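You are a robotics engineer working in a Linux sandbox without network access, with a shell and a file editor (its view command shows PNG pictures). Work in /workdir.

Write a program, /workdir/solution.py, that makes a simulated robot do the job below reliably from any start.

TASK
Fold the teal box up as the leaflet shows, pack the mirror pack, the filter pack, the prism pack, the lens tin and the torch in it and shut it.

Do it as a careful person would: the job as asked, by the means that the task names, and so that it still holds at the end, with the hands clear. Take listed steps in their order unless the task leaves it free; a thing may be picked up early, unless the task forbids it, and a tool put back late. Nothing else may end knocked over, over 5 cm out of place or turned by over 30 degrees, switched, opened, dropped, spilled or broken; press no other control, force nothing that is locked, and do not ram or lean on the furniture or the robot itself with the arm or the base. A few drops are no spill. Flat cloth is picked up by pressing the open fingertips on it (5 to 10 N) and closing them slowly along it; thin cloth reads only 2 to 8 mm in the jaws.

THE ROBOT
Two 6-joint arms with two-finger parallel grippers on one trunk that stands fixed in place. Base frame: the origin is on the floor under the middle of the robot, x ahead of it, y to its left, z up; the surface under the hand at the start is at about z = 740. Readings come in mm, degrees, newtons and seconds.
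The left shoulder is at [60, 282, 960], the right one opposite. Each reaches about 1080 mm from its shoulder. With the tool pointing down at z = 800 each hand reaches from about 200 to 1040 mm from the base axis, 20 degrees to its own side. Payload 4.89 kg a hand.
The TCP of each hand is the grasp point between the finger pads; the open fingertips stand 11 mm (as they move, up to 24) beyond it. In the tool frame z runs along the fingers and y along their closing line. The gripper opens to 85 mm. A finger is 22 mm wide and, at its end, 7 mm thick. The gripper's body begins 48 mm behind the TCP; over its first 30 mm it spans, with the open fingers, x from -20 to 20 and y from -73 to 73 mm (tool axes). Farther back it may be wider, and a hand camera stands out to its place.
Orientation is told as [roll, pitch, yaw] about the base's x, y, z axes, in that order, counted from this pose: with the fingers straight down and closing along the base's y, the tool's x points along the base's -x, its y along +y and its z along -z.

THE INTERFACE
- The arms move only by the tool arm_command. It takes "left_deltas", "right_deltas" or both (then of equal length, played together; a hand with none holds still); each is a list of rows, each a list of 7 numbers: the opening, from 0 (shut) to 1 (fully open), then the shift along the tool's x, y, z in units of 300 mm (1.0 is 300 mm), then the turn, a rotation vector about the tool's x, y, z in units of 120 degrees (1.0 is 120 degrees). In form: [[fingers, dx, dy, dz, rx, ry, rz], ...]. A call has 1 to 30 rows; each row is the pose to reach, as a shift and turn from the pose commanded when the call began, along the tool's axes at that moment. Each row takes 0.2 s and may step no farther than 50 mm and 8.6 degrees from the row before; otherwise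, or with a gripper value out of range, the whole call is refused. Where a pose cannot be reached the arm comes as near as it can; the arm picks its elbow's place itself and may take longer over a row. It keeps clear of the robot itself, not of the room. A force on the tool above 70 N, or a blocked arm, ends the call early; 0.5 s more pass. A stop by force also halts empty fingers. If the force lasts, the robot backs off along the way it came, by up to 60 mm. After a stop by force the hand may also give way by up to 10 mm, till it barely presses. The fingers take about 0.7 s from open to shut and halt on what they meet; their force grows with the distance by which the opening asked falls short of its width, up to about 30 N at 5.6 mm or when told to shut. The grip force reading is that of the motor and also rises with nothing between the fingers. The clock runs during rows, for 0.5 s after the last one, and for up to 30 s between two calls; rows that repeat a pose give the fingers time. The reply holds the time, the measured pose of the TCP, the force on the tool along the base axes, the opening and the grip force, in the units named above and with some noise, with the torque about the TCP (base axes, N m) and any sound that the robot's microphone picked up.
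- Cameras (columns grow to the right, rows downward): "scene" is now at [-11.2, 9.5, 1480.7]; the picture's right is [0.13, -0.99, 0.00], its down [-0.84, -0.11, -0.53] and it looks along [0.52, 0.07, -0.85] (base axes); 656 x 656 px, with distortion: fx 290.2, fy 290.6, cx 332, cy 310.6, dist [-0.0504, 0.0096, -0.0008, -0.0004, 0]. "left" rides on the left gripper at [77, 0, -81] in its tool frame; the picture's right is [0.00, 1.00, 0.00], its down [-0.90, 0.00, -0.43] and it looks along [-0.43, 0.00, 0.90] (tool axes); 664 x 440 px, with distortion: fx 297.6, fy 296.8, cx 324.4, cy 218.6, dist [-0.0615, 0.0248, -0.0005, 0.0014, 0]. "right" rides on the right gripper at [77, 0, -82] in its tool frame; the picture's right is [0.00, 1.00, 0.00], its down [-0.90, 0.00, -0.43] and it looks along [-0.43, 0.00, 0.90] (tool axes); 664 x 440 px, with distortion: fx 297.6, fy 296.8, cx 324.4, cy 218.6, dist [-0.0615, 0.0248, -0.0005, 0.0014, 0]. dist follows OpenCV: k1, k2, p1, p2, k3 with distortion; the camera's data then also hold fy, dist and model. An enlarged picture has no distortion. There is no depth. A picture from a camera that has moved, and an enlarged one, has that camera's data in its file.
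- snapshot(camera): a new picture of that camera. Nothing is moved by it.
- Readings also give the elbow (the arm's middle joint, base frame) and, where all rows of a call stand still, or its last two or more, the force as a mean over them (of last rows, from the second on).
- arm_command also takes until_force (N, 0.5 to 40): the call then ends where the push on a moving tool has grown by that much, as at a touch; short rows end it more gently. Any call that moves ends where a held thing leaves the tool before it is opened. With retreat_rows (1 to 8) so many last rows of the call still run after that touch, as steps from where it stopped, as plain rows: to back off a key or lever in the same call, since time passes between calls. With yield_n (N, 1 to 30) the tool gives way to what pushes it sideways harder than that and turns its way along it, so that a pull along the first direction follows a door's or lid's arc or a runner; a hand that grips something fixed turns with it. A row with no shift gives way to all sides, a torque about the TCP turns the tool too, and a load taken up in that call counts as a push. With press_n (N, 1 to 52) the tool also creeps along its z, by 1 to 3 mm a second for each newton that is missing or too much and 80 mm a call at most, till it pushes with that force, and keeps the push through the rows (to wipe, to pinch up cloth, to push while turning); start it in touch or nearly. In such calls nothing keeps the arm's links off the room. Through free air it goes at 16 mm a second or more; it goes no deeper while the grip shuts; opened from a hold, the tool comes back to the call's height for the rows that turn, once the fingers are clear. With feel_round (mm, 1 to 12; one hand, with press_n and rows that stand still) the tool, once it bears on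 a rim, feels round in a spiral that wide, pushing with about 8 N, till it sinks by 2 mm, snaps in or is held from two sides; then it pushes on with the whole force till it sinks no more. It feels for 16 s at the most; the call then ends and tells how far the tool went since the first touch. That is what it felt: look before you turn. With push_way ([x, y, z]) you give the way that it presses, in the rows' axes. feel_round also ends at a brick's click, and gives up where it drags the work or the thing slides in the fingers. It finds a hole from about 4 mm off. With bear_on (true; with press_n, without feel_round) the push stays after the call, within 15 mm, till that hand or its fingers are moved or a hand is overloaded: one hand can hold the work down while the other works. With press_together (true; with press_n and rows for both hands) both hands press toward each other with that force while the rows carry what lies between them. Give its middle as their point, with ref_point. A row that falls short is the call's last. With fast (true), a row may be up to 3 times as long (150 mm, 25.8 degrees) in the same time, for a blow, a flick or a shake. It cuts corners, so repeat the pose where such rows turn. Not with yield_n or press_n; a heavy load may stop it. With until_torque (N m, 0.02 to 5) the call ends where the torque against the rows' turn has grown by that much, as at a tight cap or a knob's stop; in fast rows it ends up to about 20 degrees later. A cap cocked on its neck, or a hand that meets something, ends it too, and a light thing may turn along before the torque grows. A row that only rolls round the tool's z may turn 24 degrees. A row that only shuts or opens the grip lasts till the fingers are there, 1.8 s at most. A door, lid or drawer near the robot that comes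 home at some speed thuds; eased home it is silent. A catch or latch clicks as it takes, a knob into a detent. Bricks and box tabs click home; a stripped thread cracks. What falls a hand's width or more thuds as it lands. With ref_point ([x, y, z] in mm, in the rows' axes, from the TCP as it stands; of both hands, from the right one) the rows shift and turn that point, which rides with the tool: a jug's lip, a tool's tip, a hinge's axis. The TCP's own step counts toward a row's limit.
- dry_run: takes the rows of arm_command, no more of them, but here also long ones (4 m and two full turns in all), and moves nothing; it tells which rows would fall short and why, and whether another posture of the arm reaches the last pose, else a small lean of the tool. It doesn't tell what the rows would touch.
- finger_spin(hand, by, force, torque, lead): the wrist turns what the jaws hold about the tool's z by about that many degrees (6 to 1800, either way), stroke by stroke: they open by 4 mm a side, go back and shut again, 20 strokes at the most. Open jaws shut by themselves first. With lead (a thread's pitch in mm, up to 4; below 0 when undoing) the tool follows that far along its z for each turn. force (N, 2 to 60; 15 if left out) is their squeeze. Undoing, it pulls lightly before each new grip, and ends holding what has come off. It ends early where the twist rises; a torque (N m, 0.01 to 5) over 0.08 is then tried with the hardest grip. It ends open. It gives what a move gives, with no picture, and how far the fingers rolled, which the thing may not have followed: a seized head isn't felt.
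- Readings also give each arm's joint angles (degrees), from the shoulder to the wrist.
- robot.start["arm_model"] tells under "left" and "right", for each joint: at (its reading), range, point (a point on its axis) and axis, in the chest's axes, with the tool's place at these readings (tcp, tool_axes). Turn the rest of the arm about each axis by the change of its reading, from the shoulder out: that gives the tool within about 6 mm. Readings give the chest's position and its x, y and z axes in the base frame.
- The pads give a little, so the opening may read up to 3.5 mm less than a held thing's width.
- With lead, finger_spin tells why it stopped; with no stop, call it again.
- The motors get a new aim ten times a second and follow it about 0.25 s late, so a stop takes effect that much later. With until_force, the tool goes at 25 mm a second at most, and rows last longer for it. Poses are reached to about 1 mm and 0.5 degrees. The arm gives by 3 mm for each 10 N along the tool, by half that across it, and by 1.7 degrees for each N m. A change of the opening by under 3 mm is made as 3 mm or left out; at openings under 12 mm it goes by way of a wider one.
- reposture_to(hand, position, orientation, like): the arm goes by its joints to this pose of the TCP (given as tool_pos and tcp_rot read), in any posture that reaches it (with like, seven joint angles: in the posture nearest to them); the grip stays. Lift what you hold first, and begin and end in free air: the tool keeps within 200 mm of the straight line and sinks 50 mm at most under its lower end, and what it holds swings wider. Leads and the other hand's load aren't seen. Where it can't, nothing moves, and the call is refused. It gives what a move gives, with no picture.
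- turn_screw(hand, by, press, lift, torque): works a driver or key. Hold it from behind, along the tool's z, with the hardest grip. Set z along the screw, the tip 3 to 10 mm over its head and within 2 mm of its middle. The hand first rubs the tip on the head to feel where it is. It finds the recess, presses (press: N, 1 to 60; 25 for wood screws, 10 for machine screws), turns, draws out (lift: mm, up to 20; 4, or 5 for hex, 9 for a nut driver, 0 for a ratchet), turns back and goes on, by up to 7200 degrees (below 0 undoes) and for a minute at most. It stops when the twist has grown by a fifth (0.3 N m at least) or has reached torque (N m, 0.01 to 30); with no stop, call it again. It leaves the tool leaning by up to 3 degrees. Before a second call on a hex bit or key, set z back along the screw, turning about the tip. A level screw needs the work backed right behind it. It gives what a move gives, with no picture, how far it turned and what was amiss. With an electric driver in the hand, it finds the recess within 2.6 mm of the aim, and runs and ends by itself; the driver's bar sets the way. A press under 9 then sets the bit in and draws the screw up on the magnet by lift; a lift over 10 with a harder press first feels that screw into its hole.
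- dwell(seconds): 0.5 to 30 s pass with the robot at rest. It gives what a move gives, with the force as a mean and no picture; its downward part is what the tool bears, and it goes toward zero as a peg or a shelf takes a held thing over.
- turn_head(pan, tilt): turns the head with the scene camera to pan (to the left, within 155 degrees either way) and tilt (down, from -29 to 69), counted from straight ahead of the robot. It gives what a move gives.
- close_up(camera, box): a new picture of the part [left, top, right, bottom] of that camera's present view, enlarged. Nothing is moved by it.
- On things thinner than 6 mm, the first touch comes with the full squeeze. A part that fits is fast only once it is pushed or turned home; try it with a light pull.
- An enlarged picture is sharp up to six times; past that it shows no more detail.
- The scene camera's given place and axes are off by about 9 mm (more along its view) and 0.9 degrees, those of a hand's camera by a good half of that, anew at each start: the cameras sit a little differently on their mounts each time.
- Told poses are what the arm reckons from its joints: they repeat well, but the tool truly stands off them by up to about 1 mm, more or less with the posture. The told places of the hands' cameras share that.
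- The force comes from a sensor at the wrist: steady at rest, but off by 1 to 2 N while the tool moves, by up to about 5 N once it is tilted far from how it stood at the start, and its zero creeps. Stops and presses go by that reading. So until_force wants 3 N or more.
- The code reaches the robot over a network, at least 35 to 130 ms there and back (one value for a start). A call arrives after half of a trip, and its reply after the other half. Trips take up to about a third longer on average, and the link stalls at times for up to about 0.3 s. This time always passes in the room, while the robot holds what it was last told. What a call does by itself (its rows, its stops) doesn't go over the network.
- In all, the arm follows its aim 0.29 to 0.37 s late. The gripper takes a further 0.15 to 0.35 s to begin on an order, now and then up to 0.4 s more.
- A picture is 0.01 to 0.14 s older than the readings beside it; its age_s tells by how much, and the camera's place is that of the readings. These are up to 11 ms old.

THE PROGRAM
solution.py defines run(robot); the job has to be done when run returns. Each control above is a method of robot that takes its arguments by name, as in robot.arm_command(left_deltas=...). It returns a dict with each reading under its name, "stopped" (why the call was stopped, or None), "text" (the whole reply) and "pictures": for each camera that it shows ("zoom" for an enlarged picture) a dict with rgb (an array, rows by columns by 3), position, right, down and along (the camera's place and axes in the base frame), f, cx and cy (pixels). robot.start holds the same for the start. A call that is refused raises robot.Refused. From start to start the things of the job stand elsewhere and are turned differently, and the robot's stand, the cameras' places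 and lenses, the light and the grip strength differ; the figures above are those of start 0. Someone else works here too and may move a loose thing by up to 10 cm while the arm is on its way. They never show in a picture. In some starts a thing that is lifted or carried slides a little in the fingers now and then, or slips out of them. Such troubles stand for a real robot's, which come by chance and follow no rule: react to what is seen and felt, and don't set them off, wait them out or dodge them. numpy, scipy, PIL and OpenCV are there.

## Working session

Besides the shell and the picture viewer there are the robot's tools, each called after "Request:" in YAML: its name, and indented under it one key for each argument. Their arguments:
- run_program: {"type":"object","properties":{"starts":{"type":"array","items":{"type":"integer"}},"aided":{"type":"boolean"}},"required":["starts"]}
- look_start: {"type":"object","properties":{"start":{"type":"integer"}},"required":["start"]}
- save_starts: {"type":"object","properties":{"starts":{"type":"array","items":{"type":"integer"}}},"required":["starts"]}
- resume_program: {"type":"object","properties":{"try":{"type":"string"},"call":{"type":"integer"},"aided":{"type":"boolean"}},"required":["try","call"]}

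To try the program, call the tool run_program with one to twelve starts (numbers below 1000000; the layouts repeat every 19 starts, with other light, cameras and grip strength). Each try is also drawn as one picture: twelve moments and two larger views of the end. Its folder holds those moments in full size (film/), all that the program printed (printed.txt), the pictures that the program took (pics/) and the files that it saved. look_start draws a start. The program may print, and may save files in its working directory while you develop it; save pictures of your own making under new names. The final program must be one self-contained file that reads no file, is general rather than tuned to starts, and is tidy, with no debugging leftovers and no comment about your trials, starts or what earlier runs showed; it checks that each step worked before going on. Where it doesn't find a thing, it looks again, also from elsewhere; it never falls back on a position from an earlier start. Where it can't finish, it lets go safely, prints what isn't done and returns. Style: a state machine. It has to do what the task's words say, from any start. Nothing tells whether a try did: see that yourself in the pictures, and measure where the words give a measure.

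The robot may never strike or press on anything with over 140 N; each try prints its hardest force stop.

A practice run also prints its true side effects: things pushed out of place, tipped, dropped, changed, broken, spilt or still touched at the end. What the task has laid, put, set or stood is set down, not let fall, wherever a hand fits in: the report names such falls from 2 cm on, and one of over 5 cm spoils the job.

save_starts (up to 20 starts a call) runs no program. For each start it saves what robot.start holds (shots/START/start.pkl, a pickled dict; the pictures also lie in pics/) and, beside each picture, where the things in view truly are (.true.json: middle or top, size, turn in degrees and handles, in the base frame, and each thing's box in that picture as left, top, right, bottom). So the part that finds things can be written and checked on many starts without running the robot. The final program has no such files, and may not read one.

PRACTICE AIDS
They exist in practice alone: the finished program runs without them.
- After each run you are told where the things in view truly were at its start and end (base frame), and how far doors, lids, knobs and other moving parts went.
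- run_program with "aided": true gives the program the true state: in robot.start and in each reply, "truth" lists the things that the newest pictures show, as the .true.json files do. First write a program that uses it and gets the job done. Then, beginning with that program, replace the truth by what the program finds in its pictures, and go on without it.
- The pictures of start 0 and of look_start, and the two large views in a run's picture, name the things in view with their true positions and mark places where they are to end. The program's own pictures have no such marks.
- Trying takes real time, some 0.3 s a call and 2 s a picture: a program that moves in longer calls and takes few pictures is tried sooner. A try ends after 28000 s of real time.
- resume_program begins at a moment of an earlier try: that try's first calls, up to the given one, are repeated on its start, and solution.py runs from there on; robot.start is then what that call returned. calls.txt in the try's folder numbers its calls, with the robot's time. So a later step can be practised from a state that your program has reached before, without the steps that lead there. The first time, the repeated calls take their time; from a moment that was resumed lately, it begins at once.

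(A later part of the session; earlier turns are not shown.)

Request:
run_program:
  starts: [270]
  aided: true

```text
start 270: the program ran to its end; ended at 1200 s after 526 calls; force stops 0; side effects: none; picture: runs/077_start270/film.png
truly, at the start (base frame, mm): teal box middle [391.0, 214.0, 741.0], turned -69.0 degrees; mirror pack middle [332.0, -196.0, 753.0], turned 121.0 degrees; teal box inside top [392.0, 214.0, 743.0], turned -69.0 degrees; filter pack middle [285.0, -119.0, 752.0], turned 121.0 degrees; prism pack middle [404.0, -151.0, 755.0], turned 121.0 degrees; lens tin middle [358.0, -75.0, 753.0], turned 121.0 degrees; torch middle [454.0, -69.0, 753.0], turned 121.0 degrees; blue cloth middle [611.0, -359.0, 766.0], its own corners [[733.0, -355.0, 745.0], [625.0, -395.0, 745.0], [490.0, -385.0, 764.0], [623.0, -365.0, 792.0]], 20% lying open; teal box right lid wing middle [641.0, 204.0, 741.0], turned to 0.0 degrees (shut 90.0, open 0.0); teal box right back ear middle [538.0, 153.0, 741.0], turned to 0.0 degrees (shut 90.0, open 0.0); grey tray middle [635.0, -385.0, 752.0], turned 180.0 degrees; teal box lid middle [601.0, 296.0, 741.0], turned to 0.0 degrees (shut 90.0, open 0.0); teal box back wall middle [499.0, 256.0, 741.0], turned to -0.0 degrees (shut 90.0, open 0.0); kit box leaflet middle [885.0, -165.0, 873.0], turned -90.0 degrees; teal box lid flap middle [700.0, 335.0, 741.0], turned to 0.0 degrees (shut 90.0, open 0.0); teal box right side middle [431.0, 111.0, 741.0], turned to 0.0 degrees (shut 90.0, open 0.0)
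truly, at the end (base frame, mm): teal box middle [437.0, 295.0, 741.0], turned -89.0 degrees; teal box inside top [438.0, 295.0, 743.0], turned -89.0 degrees; cream goods tray middle [381.0, -113.0, 746.0], turned 121.0 degrees; teal box left lid wing middle [438.0, 378.0, 770.0], turned to 87.8 degrees (shut 90.0, open 0.0); teal box left side middle [436.0, 382.0, 766.0], turned to 89.6 degrees (shut 90.0, open 0.0); orange t-shirt middle [645.0, 705.0, 746.0], its own corners (two of the hem, then the upper outer ends) [[811.0, 829.0, 742.0], [479.0, 829.0, 742.0], [576.0, 726.0, 745.0], [714.0, 721.0, 745.0]], the middle of its top edge [645.0, 805.0, 746.0], 49% lying open; teal box lid middle [443.0, 295.0, 789.0], turned to 91.3 degrees (shut 90.0, open 0.0); teal box right side middle [438.0, 209.0, 766.0], turned to 89.7 degrees (shut 90.0, open 0.0); teal box right lid wing middle [441.0, 213.0, 770.0], turned to 87.8 degrees (shut 90.0, open 0.0); teal box wall top middle [348.0, 294.0, 789.0], turned to 91.7 degrees (shut 90.0, open 0.0); teal box back wall middle [529.0, 296.0, 766.0], turned to 88.9 degrees (shut 90.0, open 0.0); teal box lid flap middle [356.0, 294.0, 769.0], turned to 88.6 degrees (shut 90.0, open 0.0); teal box inner wall middle [352.0, 294.0, 766.0], turned to 87.4 degrees (shut 90.0, open 0.0); teal box front wall middle [345.0, 294.0, 766.0], turned to 89.4 degrees (shut 90.0, open 0.0); blue cloth middle [611.0, -359.0, 766.0], its own corners [[733.0, -355.0, 745.0], [625.0, -395.0, 745.0], [490.0, -385.0, 764.0], [623.0, -365.0, 792.0]], 20% lying open; grey tray middle [635.0, -385.0, 752.0], turned 180.0 degrees
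truly, parts that move: teal box right lid wing turns from 90 (shut) to 0 (open) degrees: 0 at the start, 0 to 126.2 on the way, 87.8 at the end; teal box right back ear turns from 90 (shut) to 0 (open) degrees: 0 at the start, -27.9 to 147.1 on the way, 89.6 at the end; teal box lid turns from 90 (shut) to 0 (open) degrees: 0 at the start, -0.2 to 91.3 on the way, 91.3 at the end; teal box back wall turns from 90 (shut) to 0 (open) degrees: -0 at the start, -0.2 to 90.2 on the way, 88.9 at the end; teal box lid flap turns from 90 (shut) to 0 (open) degrees: 0 at the start, 0 to 123.4 on the way, 88.6 at the end; teal box right side turns from 90 (shut) to 0 (open) degrees: 0 at the start, 0 to 146.6 on the way, 89.7 at the end; teal box right front ear turns from 90 (shut) to 0 (open) degrees: -0 at the start, -27.9 to 136 on the way, 89.6 at the end; teal box left back ear turns from 90 (shut) to 0 (open) degrees: 0 at the start, -27.9 to 145 on the way, 89.5 at the end
 The box is packed and shut.
```

```bash
cd /workdir && cp dev/solution_v3_final.py solution.py && wc -l solution.py && ls dev dev/final && diff -r dev/final dev/final_v3 && echo same
```

```text
1554 solution.py
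dev:
build.py
e1.py
e10.py
e11.py
e12.py
e13.py
e14.py
e15.py
e16.py
e17.py
e18.py
e19.py
e2.py
e20.py
e3.py
e4.py
e5.py
e6.py
e7.py
e8.py
e9.py
ed.py
final
final_v1
final_v2
final_v3
hook.py
ik.py
lib0.py
lib1.py
lib2.py
log.sh
mk.sh
mock.py
mont.py
packed.py
packseq.py
rec.py
rect.py
roll.sh
scen.sh
solution_v1_final.py
solution_v2_final.py
solution_v3_final.py
sum.sh
t_agree.py
t_calib.py
t_confirm.py
t_confirm2.py
t_corner.py
t_disc.py
t_goods.py
t_margin.py
t_margin2.py
t_measure.py
t_roll.py
tail.py
tinset.py
truth.py
vis.py

dev/final:
00_head.py
10_model.py
20_vision.py
30_goods.py
40_arms.py
50_poses.py
60_job.py
same
```

```bash
cd /workdir && sed -n 1,520p solution.py
```

```text
"""Fold the teal mailer box as its leaflet shows, pack the five goods in it and shut it.

Lengths are in mm, angles in degrees and forces in N.  The box frame has its origin on the
table under the middle of the box's floor: u points to the lid, v to the left and w up.
A hand's pose is that of the end of its shut fingertips.
"""
import itertools
import re
from collections import Counter, namedtuple
from enum import Enum

import cv2
import numpy as np
from scipy.optimize import least_squares
from scipy.spatial.transform import Rotation

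TABLE = 740.0
HANDS = ("left", "right")
SIGN = {"left": 1, "right": -1}
OTHER = {"left": "right", "right": "left"}
X, Y, Z = np.eye(3)


# ---------------------------------------------------------------------------- geometry

def vec(*numbers):
    return np.array(numbers, float)


def unit(v):
    return v / np.linalg.norm(v)


def cos_sin(angle):
    return np.cos(np.radians(angle)), np.sin(np.radians(angle))


def wrap(angle, period=360.0):
    return (angle + period / 2) % period - period / 2


def turn(axis, angle):
    """The rotation by an angle about a unit axis."""
    c, s = cos_sin(angle)
    x, y, z = axis
    return c * np.eye(3) + s * np.array([[0, -z, y], [z, 0, -x], [-y, x, 0]]) + (1 - c) * np.outer(axis, axis)


def rotation_vector(matrix):
    return np.degrees(Rotation.from_matrix(matrix).as_rotvec())


def rotation(vector):
    return Rotation.from_rotvec(np.radians(vector)).as_matrix()


def axes_from(x, z):
    """Tool axes with the fingers along z and the camera's side as near to x as can be."""
    z = unit(z)
    x = unit(x - z * (x @ z))
    return np.column_stack([x, np.cross(z, x), z])


# ---------------------------------------------------------------------------- the box

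CARD = 2.8
HALF_LENGTH, HALF_WIDTH = 91.5, 86.5
WALL = 48.1
EAR_HINGE = 88.0
LID_HINGE = HALF_LENGTH + WALL
LID_LENGTH = 172.9
FLAP_HINGE = LID_HINGE + LID_LENGTH
WING_HINGE = 82.0
FRONT_EDGE, FLAP_EDGE = 195.3, 353.5

# A panel of the flat blank: the panel it hangs on, the way from the crease to the free edge,
# its outline (ending on the crease) and the outline's edges that are creases, not cuts.
Panel = namedtuple("Panel", "parent out outline creases")


def blank_panels():
    def across(half):
        return half + [(u, -v) for u, v in reversed(half)]

    panels = {
        "floor": Panel(None, None, across([(-HALF_LENGTH, HALF_WIDTH), (HALF_LENGTH, HALF_WIDTH)]), (0, 1, 2)),
        "front wall": Panel("floor", -X, across([(-HALF_LENGTH, 88), (-139.3, 88)]), (1,)),
        "wall top": Panel("front wall", -X, across([(-139.3, 84), (-146.3, 84)]), (1,)),
        "inner wall": Panel("wall top", -X, across(
            [(-146.3, 84), (-192.5, 80.5), (-192.5, 67), (-FRONT_EDGE, 64), (-FRONT_EDGE, 32), (-192.5, 29)]), ()),
        "back wall": Panel("floor", X, across([(HALF_LENGTH, 88), (LID_HINGE, 88)]), (1,)),
        "lid": Panel("back wall", X, across([(LID_HINGE, WING_HINGE), (FLAP_HINGE, WING_HINGE)]), (0, 1, 2)),
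        "flap": Panel("lid", X, across([(FLAP_HINGE, 78), (FLAP_EDGE, 65)]), ()),
    }
    side = [(-EAR_HINGE, HALF_WIDTH), (-EAR_HINGE, 134.8), (EAR_HINGE, 134.8), (EAR_HINGE, HALF_WIDTH)]
    wing = [(146.5, WING_HINGE), (153, 97), (170, 110.5), (193, 121.8), (292, 121.8), (307, WING_HINGE)]
    for name, s in SIGN.items():
        panels[f"{name} side"] = Panel("floor", s * Y, [(u, s * v) for u, v in side], (0, 2))
        panels[f"{name} wing"] = Panel("lid", s * Y, [(u, s * v) for u, v in wing], ())
        for end, e, tip in (("front", -1, 147.5), ("back", 1, 144.5)):
            ear = [(EAR_HINGE, 90.5), (tip, 90.5), (tip, 122), (tip - 19, 133), (EAR_HINGE, 133)]
            panels[f"{name} {end} ear"] = Panel(f"{name} side", e * X, [(e * u, s * v) for u, v in ear], ())
    return panels


PANELS = blank_panels()
HINGES = [name for name in PANELS if name != "floor"]
PLACE = ["x", "y", "heading"]


def hangs_on(name, hinge):
    return name is not None and (name == hinge or hangs_on(PANELS[name].parent, hinge))


def contains(outline, points):
    """Which of the points lie in an outline."""
    (u0, v0), (u1, v1) = np.array(outline).T, np.roll(outline, -1, 0).T
    u, v = points[:, :1], points[:, 1:2]
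    crossed = ((v0 > v) != (v1 > v)) & (u < u0 + (u1 - u0) * (v - v0) / (v1 - v0 + 1e-9))
    return crossed.sum(1) % 2 == 1


def sample_panels(spacing=7.0):
    """Points along all outlines: their panel, place, tangent and outward way, and whether they are on a cut."""
    rows = []
    for index, panel in enumerate(PANELS.values()):
        corners = np.array([(u, v, 0.0) for u, v in panel.outline])
        for k, (a, b) in enumerate(zip(corners, np.roll(corners, -1, 0))):
            tangent = unit(b - a)
            outward = np.cross(tangent, Z)
            outward *= -1 if contains(panel.outline, ((a + b) / 2 + outward)[None])[0] else 1
            count = max(1, int(np.linalg.norm(b - a) / spacing))
            cut = k not in panel.creases and k < len(corners) - 1
            rows += [(index, a + (b - a) * (i + 0.5) / count, tangent, outward, cut) for i in range(count)]
    return [np.array(column) for column in zip(*rows)]


EDGE_PANEL, EDGE_POINT, EDGE_TANGENT, EDGE_OUTWARD, EDGE_CUT = sample_panels()


class Box(dict):
    """The box's place on the table and the angle of each crease, from flat."""

    def changed(self, values):
        return Box({**self, **values})

    @property
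    def origin(self):
        return vec(self["x"], self["y"], TABLE)

    @property
    def axes(self):
        return turn(Z, self["heading"])

    def to_base(self, points):
        return np.asarray(points, float) @ self.axes.T + self.origin

    def to_box(self, points):
        return (np.asarray(points, float) - self.origin) @ self.axes

    def frames(self):
        """For each panel, the rotation and shift that take its flat middle plane to the base frame."""
        frames = {}
        for name, panel in PANELS.items():
            if panel.parent is None:
                frames[name] = self.axes, self.origin + Z * CARD / 2
                continue
            axes, shift = frames[panel.parent]
            fold = turn(vec(panel.out[1], -panel.out[0], 0), self[name])
            crease = vec(*panel.outline[0], 0)
            frames[name] = axes @ fold, shift + axes @ (crease - fold @ crease)
        return tuple(np.array(part) for part in zip(*frames.values()))

    def outline_points(self):
        axes, shifts = self.frames()
        return each_times(axes[EDGE_PANEL], EDGE_POINT) + shifts[EDGE_PANEL]


def each_times(matrices, vectors):
    return np.einsum("nij,nj->ni", matrices, vectors)


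# ---------------------------------------------------------------------------- seeing the box

class View:
    """A picture with its camera; mount is the correction (shift, turn) of the camera's told pose."""

    def __init__(self, camera, picture, mount=np.zeros(6)):
        self.camera, self.picture = camera, picture
        self.rgb = np.asarray(picture["rgb"], np.float32)
        red, green, blue = cv2.split(cv2.GaussianBlur(self.rgb, (0, 0), 0.8))
        light = red + green + blue + 15
        self.green = 2 * green - red - blue
        self.teal = (((np.minimum(green, blue) - red) / light > 0.075) & (self.green / light > 0.09)
                     & (blue > 0.72 * green))
        self.wood = (red - blue) / light > 0.11
        self.dark = (light < 190) & ~self.teal
        self.set_mount(mount)

    def set_mount(self, mount):
        told = np.column_stack([self.picture[key] for key in ("right", "down", "along")])
        self.axes = told @ rotation(mount[3:])
        self.position = self.picture["position"] + told @ mount[:3]

    def project(self, points):
        lens = self.picture
        local = (points - self.position) @ self.axes
        x, y = (np.clip(local[..., k] / np.maximum(local[..., 2], 1.0), -1.8, 1.8) for k in (0, 1))
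        k1, k2, p1, p2, k3 = lens.get("dist", np.zeros(5))
        r2 = x * x + y * y
        gain = 1 + r2 * (k1 + r2 * (k2 + r2 * k3))
        x, y = (x * gain + 2 * p1 * x * y + p2 * (r2 + 2 * x * x),
                y * gain + 2 * p2 * x * y + p1 * (r2 + 2 * y * y))
        return np.stack([lens["f"] * x + lens["cx"], lens.get("fy", lens["f"]) * y + lens["cy"]], -1)

    def shows(self, pixels, margin=4):
        size = np.array(self.rgb.shape[1::-1])
        return ((pixels > margin) & (pixels < size - 1 - margin)).all(-1)


def sample(image, pixels):
    """An image's values at pixels of any shape; zero outside it."""
    grid = pixels.reshape(-1, pixels.shape[-2], 2).astype(np.float32)
    values = cv2.remap(np.asarray(image, np.float32), grid, None, cv2.INTER_LINEAR)
    return values.reshape(pixels.shape[:-1] + image.shape[2:])


def search_place(view, box, reach, swing):
    """The place, within a reach and swing of the box's, at which its shape covers most teal and least table."""
    evidence = cv2.GaussianBlur(view.teal.astype(np.float32) - view.wood, (0, 0), 1.0)
    shape = box.to_box(box.outline_points())
    middles = np.array([shape[EDGE_PANEL == k].mean(0) for k in range(len(PANELS))])[EDGE_PANEL]
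    shape = (shape + 0.15 * (middles - shape))[::6]
    step, turn_step = max(reach / 16, 8.0), 6.0
    while step > 1:
        offsets = np.arange(-reach, reach + 0.1, step)
        shifts = box.origin + np.array([(x, y, 0) for x in offsets for y in offsets])
        headings = box["heading"] + np.arange(-swing, swing + 0.1, turn_step)
        scores = np.array([sample(evidence, view.project(shifts[:, None] + shape @ turn(Z, h).T)).mean(1)
                           for h in headings])
        best = np.argwhere(scores >= scores.max() - 0.002)
        i, j = best[len(best) // 2]
        box = box.changed({"x": shifts[j, 0], "y": shifts[j, 1], "heading": wrap(headings[i])})
        reach, swing, step, turn_step = 1.5 * step, 1.5 * turn_step, step / 2, turn_step / 2
    return box, scores.max()


def meets_card(frames, eye, points, own, before):
    """Which rays from the eye through the points meet another panel, up to this far beyond the point."""
    rays = points - eye
    limit = 1 + before / np.linalg.norm(rays, axis=1)
    met = np.zeros(len(points), bool)
    for index, (panel, axes, shift) in enumerate(zip(PANELS.values(), *frames)):
        start, ways = (eye - shift) @ axes, rays @ axes
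        reach = -start[2] / np.where(np.abs(ways[:, 2]) < 1e-6, 1e-6, ways[:, 2])
        met |= (own != index) & (reach > 0) & (reach < limit) & contains(panel.outline, start + ways * reach[:, None])
    return met


# Points of panels and where a view shows them; the normals are a pixel long, and longer in close views.
Edges = namedtuple("Edges", "panel flat pixel normal")


def expected_edges(view, box, hinge="floor"):
    """Where the view should show the teal end, on the panels that hang on a hinge."""
    frames = box.frames()
    chosen = np.array([hangs_on(name, hinge) for name in PANELS])[EDGE_PANEL]
    panel, cut = EDGE_PANEL[chosen], EDGE_CUT[chosen]
    axes = frames[0][panel]
    middle = each_times(axes, EDGE_POINT[chosen]) + frames[1][panel]
    tangent, outward = each_times(axes, EDGE_TANGENT[chosen]), each_times(axes, EDGE_OUTWARD[chosen])
    to_eye = view.position - middle
    facing = (axes[:, :, 2] * to_eye).sum(1) / np.linalg.norm(to_eye, axis=1)
    face = np.sign(facing)[:, None] * CARD / 2
    point = middle + axes[:, :, 2] * face
    pixel = view.project(point)
    along = view.project(point + tangent) - pixel
    length = np.linalg.norm(along, axis=1)
    normal = along[:, ::-1] * (1, -1) / (length[:, None] + 1e-9)
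    rim_in_view = (outward * to_eye).sum(1) > 0
    beyond = point + 2.5 * outward - 2 * axes[:, :, 2] * face * rim_in_view[:, None]
    normal *= np.sign((normal * (view.project(beyond) - pixel)).sum(1))[:, None]
    rim = (normal * (view.project(middle - axes[:, :, 2] * face) - pixel)).sum(1)
    normal *= np.maximum(1, 300 / np.linalg.norm(to_eye, axis=1))[:, None]
    behind_finger = sample(view.dark, pixel[:, None] - normal[:, None] * vec(3, 6)[:, None]).min(1) > 0.5
    keep = (view.shows(pixel) & ~behind_finger & (length > 0.25) & (np.abs(facing) > 0.15)
            & ~meets_card(frames, view.position, point, panel, -0.5)
            & (cut & (rim > 1.0) | ~meets_card(frames, view.position, beyond, panel, 1000.0))
            & (cut | ~rim_in_view))
    return Edges(panel[keep], (EDGE_POINT[chosen] + Z * face)[keep], pixel[keep], normal[keep])


def find_edges(view, edges, reach):
    """For each expected edge, how far along its normal the teal ends, and how clearly (0 to 1)."""
    if not len(edges.pixel):
        return np.zeros(0), np.zeros(0)
    steps = np.arange(-reach - 2, reach + 2.1, 0.5)
    lines = edges.pixel[:, None] + edges.normal[:, None] * steps[:, None]
    tangent = edges.normal[:, None, ::-1] * (1, -1)
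    profile = np.mean([sample(view.green, lines + k * tangent) for k in (-1.5, 0, 1.5)], 0)
    drop = profile[:, :-4] - profile[:, 4:]
    inside = sample(view.teal, lines[:, :-8])
    clarity = np.clip(2.5 * drop[:, 2:-2] / (np.abs(profile[:, :-8]) + 15), 0, None) * inside
    peak = (drop[:, 2:-2] >= drop[:, 1:-3]) & (drop[:, 2:-2] > drop[:, 3:-1])
    offsets = steps[4:-4]
    merit = peak * np.minimum(clarity, 1) * (1 - 0.4 * (offsets / reach) ** 2)
    rows, best = np.arange(len(lines)), merit.argmax(1)
    before, at, after = (drop[rows, best + 2 + k] for k in (-1, 0, 1))
    fine = np.clip(0.25 * (after - before) / np.maximum(2 * at - before - after, 1e-3), -0.25, 0.25)
    return offsets[best] + fine, np.clip((merit[rows, best] - 0.2) / 0.5, 0, 1)


def agreement(views, box, hinge="floor", reach=2.0):
    """How clearly each expected edge of what hangs on a hinge is there."""
    return np.concatenate([find_edges(view, expected_edges(view, box, hinge), reach)[1] for view in views])


def stray_teal(view, box):
    """How many teal pixels lie outside the box's shape."""
    covered = np.zeros(view.teal.shape, np.uint8)
    pixels = view.project(box.outline_points()).astype(np.int32)
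    for index in range(len(PANELS)):
        cv2.fillConvexPoly(covered, cv2.convexHull(pixels[EDGE_PANEL == index]), 1)
    return (view.teal & (cv2.dilate(covered, np.ones((9, 9))) == 0)).sum()


def best_match(views, boxes, hinge="floor", reach=2.0):
    """Of several boxes, the one that has most of its edges in the views and leaves least teal unexplained."""
    return max(boxes, key=lambda box: (agreement(views, box, hinge, reach) - 0.4).sum()
               - sum(stray_teal(view, box) for view in views) / 100)


def fit(views, box, hinges=(), mounts=None, reaches=(16, 10, 6, 4, 2, 2)):
    """Fit the box's place and these creases to the edges in the views; given mounts are fitted too, in place."""
    names = PLACE + list(hinges)
    cameras = sorted({view.camera for view in views}) if mounts is not None else []
    first = np.array([box[name] for name in names] + [0.0] * 6 * len(cameras))
    spread = np.array([100.0] * 3 + [8.0] * len(hinges) + ([6.0] * 3 + [0.6] * 3) * len(cameras))
    values = np.concatenate([first[:len(names)]] + [mounts[camera] for camera in cameras])

    def apply(values):
        for camera, mount in zip(cameras, values[len(names):].reshape(-1, 6)):
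            mounts[camera] = mount
        for view in views if cameras else ():
            view.set_mount(mounts[view.camera])
        return box.changed(dict(zip(names, values)))

    def positions(values, found):
        axes, shifts = apply(values).frames()
        pixels = np.vstack([view.project(each_times(axes[edges.panel], edges.flat) + shifts[edges.panel])
                            for view, edges in zip(views, found)])
        normals = np.vstack([edges.normal for edges in found])
        return (pixels * normals).sum(1) / (normals ** 2).sum(1)

    for reach in reaches:
        found = [expected_edges(view, apply(values)) for view in views]
        offset, clarity = (np.concatenate(part) for part in
                           zip(*(find_edges(view, edges, reach) for view, edges in zip(views, found))))
        now = positions(values, found)
        slopes = np.column_stack([(positions(values + 0.05 * e, found) - now) / 0.05 for e in np.eye(len(values))])
        step = np.zeros(len(values))
        for scale in (reach, reach / 2, reach / 4, reach / 4):
            weight = clarity / (1 + ((offset - slopes @ step) / scale) ** 2)
            step = np.linalg.solve((slopes.T * weight) @ slopes + np.diag(spread ** -2.0),
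                                   (slopes.T * weight) @ offset + (first - values) / spread ** 2)
        values = values + step
    return apply(values)


def measure(views, box, expected):
    """The box as the views show it, where these creases were just to be bent to the expected angles."""
    hinges = list(expected)
    box = best_match(views, [fit(views, guess, hinges) for guess in (box.changed(expected), box)])
    for hinge in hinges:
        if (agreement(views, box, hinge) - 0.6).sum() < 0:
            guess = best_match(views, [box.changed({hinge: angle}) for angle in range(-20, 115, 3)], hinge, 4.0)
            box = best_match(views, [box, fit(views, guess, hinges, reaches=(6, 4, 2))])
    return box


def obstructed(views, points):
    """Which points of the table are in some view, and in none of them bare wood or card."""
    shown, bare = False, False
    for view in views:
        pixels = view.project(points)
        shown |= view.shows(pixels) & (sample(view.dark, pixels) < 0.5)
        bare |= sample(cv2.blur(np.float32(view.wood | view.teal), (5, 5)), pixels) > 0.5
    return shown & ~bare


# ---------------------------------------------------------------------------- seeing the goods

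TRAY = TABLE + 4

# A good's size, its colour (hue, spread of hue, least saturation; none for the tin) and its spot in the box.
Good = namedtuple("Good", "length width height colour spot")
GOODS = {
    "mirror pack": Good(55, 40, 18, (218, 17, 0.30), (52, 35)),
    "filter pack": Good(50, 36, 17, (53, 10, 0.35), (-43, 37)),
    "prism pack": Good(56, 26, 22, (135, 22, 0.20), (4, -4)),
    "lens tin": Good(46, 46, 19, None, (55, -33)),
    "torch": Good(62, 26, 18, (358, 14, 0.30), (-39, -40)),
}

# The middle of the face that a good rests on, the heading of its length and the good as it lies.
Sighting = namedtuple("Sighting", "middle heading good")
WAYS = np.column_stack(cos_sin(np.arange(0, 360, 10)))


def find_good(view, good, near, reach):
    """Where a good is, on the level and within reach of a point; None where the view doesn't show it."""
    on_its_side = good._replace(width=good.height, height=good.width)
    for good in (good, on_its_side) if good.colour else (good,):
        steps = np.arange(-reach - good.length, reach + good.length + 1.0)
        grid = np.stack(np.broadcast_arrays(near[0] + steps, near[1] + steps[:, None], near[2] + good.height), -1)
        picture = cv2.cvtColor(sample(view.rgb, view.project(grid)) / 255, cv2.COLOR_RGB2HSV)
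        found = find_pack(picture, good, view.position - grid[0, 0]) if good.colour else find_tin(picture, good)
        if found:
            return Sighting(grid[0, 0] + vec(found[0], found[1], -good.height), found[2], good)
    return None


def resting_point(view, sighting):
    """The point under a good, on the table where there is wood round it and else on the tray."""
    ring = sighting.middle + np.column_stack([WAYS, np.zeros(len(WAYS))]) * 0.6 * sighting.good.length
    return vec(*sighting.middle[:2], TABLE if sample(view.wood, view.project(ring)).mean() > 0.4 else TRAY)


def find_pack(picture, good, eye):
    """The coloured patch of a top view, if any, whose hull is that of the pack seen from the eye."""
    hue, spread, least = good.colour
    mask = (np.abs(wrap(picture[..., 0] - hue)) < spread) & (picture[..., 1] > least) & (picture[..., 2] > 0.12)
    mask = cv2.morphologyEx(mask.astype(np.uint8), cv2.MORPH_CLOSE, np.ones((3, 3)))
    mask = cv2.morphologyEx(mask, cv2.MORPH_OPEN, np.ones((3, 3)))
    corners = np.array(list(itertools.product((-0.5, 0.5), repeat=2))) * (good.length, good.width)

    def misfit(place, extent):
        top = place[:2] + corners @ turn(Z, place[2])[:2, :2].T
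        foot = top + (eye[:2] - top) * good.height / (eye[2] + good.height)
        error = (np.vstack([top, foot]) @ WAYS.T).max(0) - extent
        return error - 0.5 * error.mean()

    fits = []
    for contour in cv2.findContours(mask, cv2.RETR_EXTERNAL, cv2.CHAIN_APPROX_SIMPLE)[0]:
        hull = cv2.convexHull(contour)
        if 0.6 < cv2.contourArea(hull) / (good.length * good.width) < 2.5:
            extent = (hull[:, 0] @ WAYS.T).max(0)
            fits += [least_squares(misfit, [*hull[:, 0].mean(0), heading], args=(extent,))
                     for heading in (0, 45, 90, 135)]
    best = min(fits, key=lambda result: result.cost, default=None)
    return tuple(best.x) if best and np.sqrt(np.mean(best.fun ** 2)) < 2.5 else None


def rim_match(light, diameter):
    """For each point of a top view, how much of a rim runs round it."""
    slope = np.stack(np.gradient(light)[::-1], -1)
    rim = np.zeros_like(light)
    for x, y in WAYS:
        across = np.abs(slope @ np.float32([x, y])) - 1.5 * np.abs(slope @ np.float32([-y, x]))
        across = np.clip(across / 0.03, -0.3, 1)
        for radius in diameter / 2 - vec(0.5, 1.5, 2.5, 3.5):
            shift = np.float32([[1, 0, -radius * x], [0, 1, -radius * y]])
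            rim += cv2.warpAffine(across, shift, light.shape) / (4 * len(WAYS))
    return np.maximum(cv2.GaussianBlur(rim, (0, 0), 0.7), 0)


def label_match(light):
    """For each point of a top view, how well the ink round it agrees with the two lines on the tin's label."""
    ink = cv2.GaussianBlur(cv2.morphologyEx(light, cv2.MORPH_BLACKHAT, np.ones((9, 9))), (0, 0), 1.2)
    y, x = np.mgrid[-17:18, -17:18]
    disc = np.hypot(x, y) < 17.5
    mean, square = (cv2.filter2D(ink ** power, -1, disc / disc.sum()) for power in (1, 2))
    best = 0
    for c, s in WAYS[:len(WAYS) // 2]:
        lines = (np.abs(x * c + y * s) < 12.5) & (np.abs(np.abs(y * c - x * s) - 4.7) < 3)
        pattern = disc * (lines - lines[disc].mean()) / (lines[disc].std() * disc.sum())
        best = np.maximum(best, cv2.filter2D(ink, -1, pattern))
    return best / np.sqrt(np.abs(square - mean ** 2) + 1e-5)


def disc_match(picture, diameter):
    """For each point of a top view, how well a grey disc on a coloured ground fits there."""
    grey = np.clip((0.35 - picture[..., 1]) / 0.15, 0, 1) * (picture[..., 2] > 0.2)
    ground = np.clip((picture[..., 1] - 0.2) / 0.15, 0, 1)
    beyond = np.hypot(*np.mgrid[-32:33, -32:33]) - diameter / 2
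    disc, ring = beyond < -1, (beyond > 2) & (beyond < 8)
    return cv2.filter2D(grey, -1, disc / disc.sum()) * cv2.filter2D(ground, -1, ring / ring.sum())


def find_tin(picture, good):
    """The place in a top view, if any, of a colourless, labelled lid with a rim all round, or of the bare underside."""
    light = cv2.GaussianBlur(np.log(picture[..., 2] + 0.05), (0, 0), 0.8)
    plain = cv2.blur(((picture[..., 1] < 0.3) & (picture[..., 2] > 0.15)).astype(np.float32), (29, 29))
    lid = rim_match(light, good.width) * label_match(light) * (plain > 0.7)
    for score, least in ((lid, 0.27), (disc_match(picture, good.width), 0.85)):
        if score.max() > least:
            row, column = np.unravel_index(score.argmax(), score.shape)
            return column, row, None
    return None


# ---------------------------------------------------------------------------- moving the hands

TIP = 24.0
OPEN = 85.0
HALF_FINGER = 11.0
FINGER_SPAN = 92.0
GIVE = 0.4
DOWN = np.diag([-1.0, 1.0, -1.0])

Pose = namedtuple("Pose", "tip axes opening")


class Trouble(Exception):
    """A step did not go as it should."""


def setback(opening):
    """How far the fingertips draw back from their shut place as they open."""
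    return 57 * (0.995 - np.sqrt(1 - (opening / 114 - 0.101) ** 2))
```

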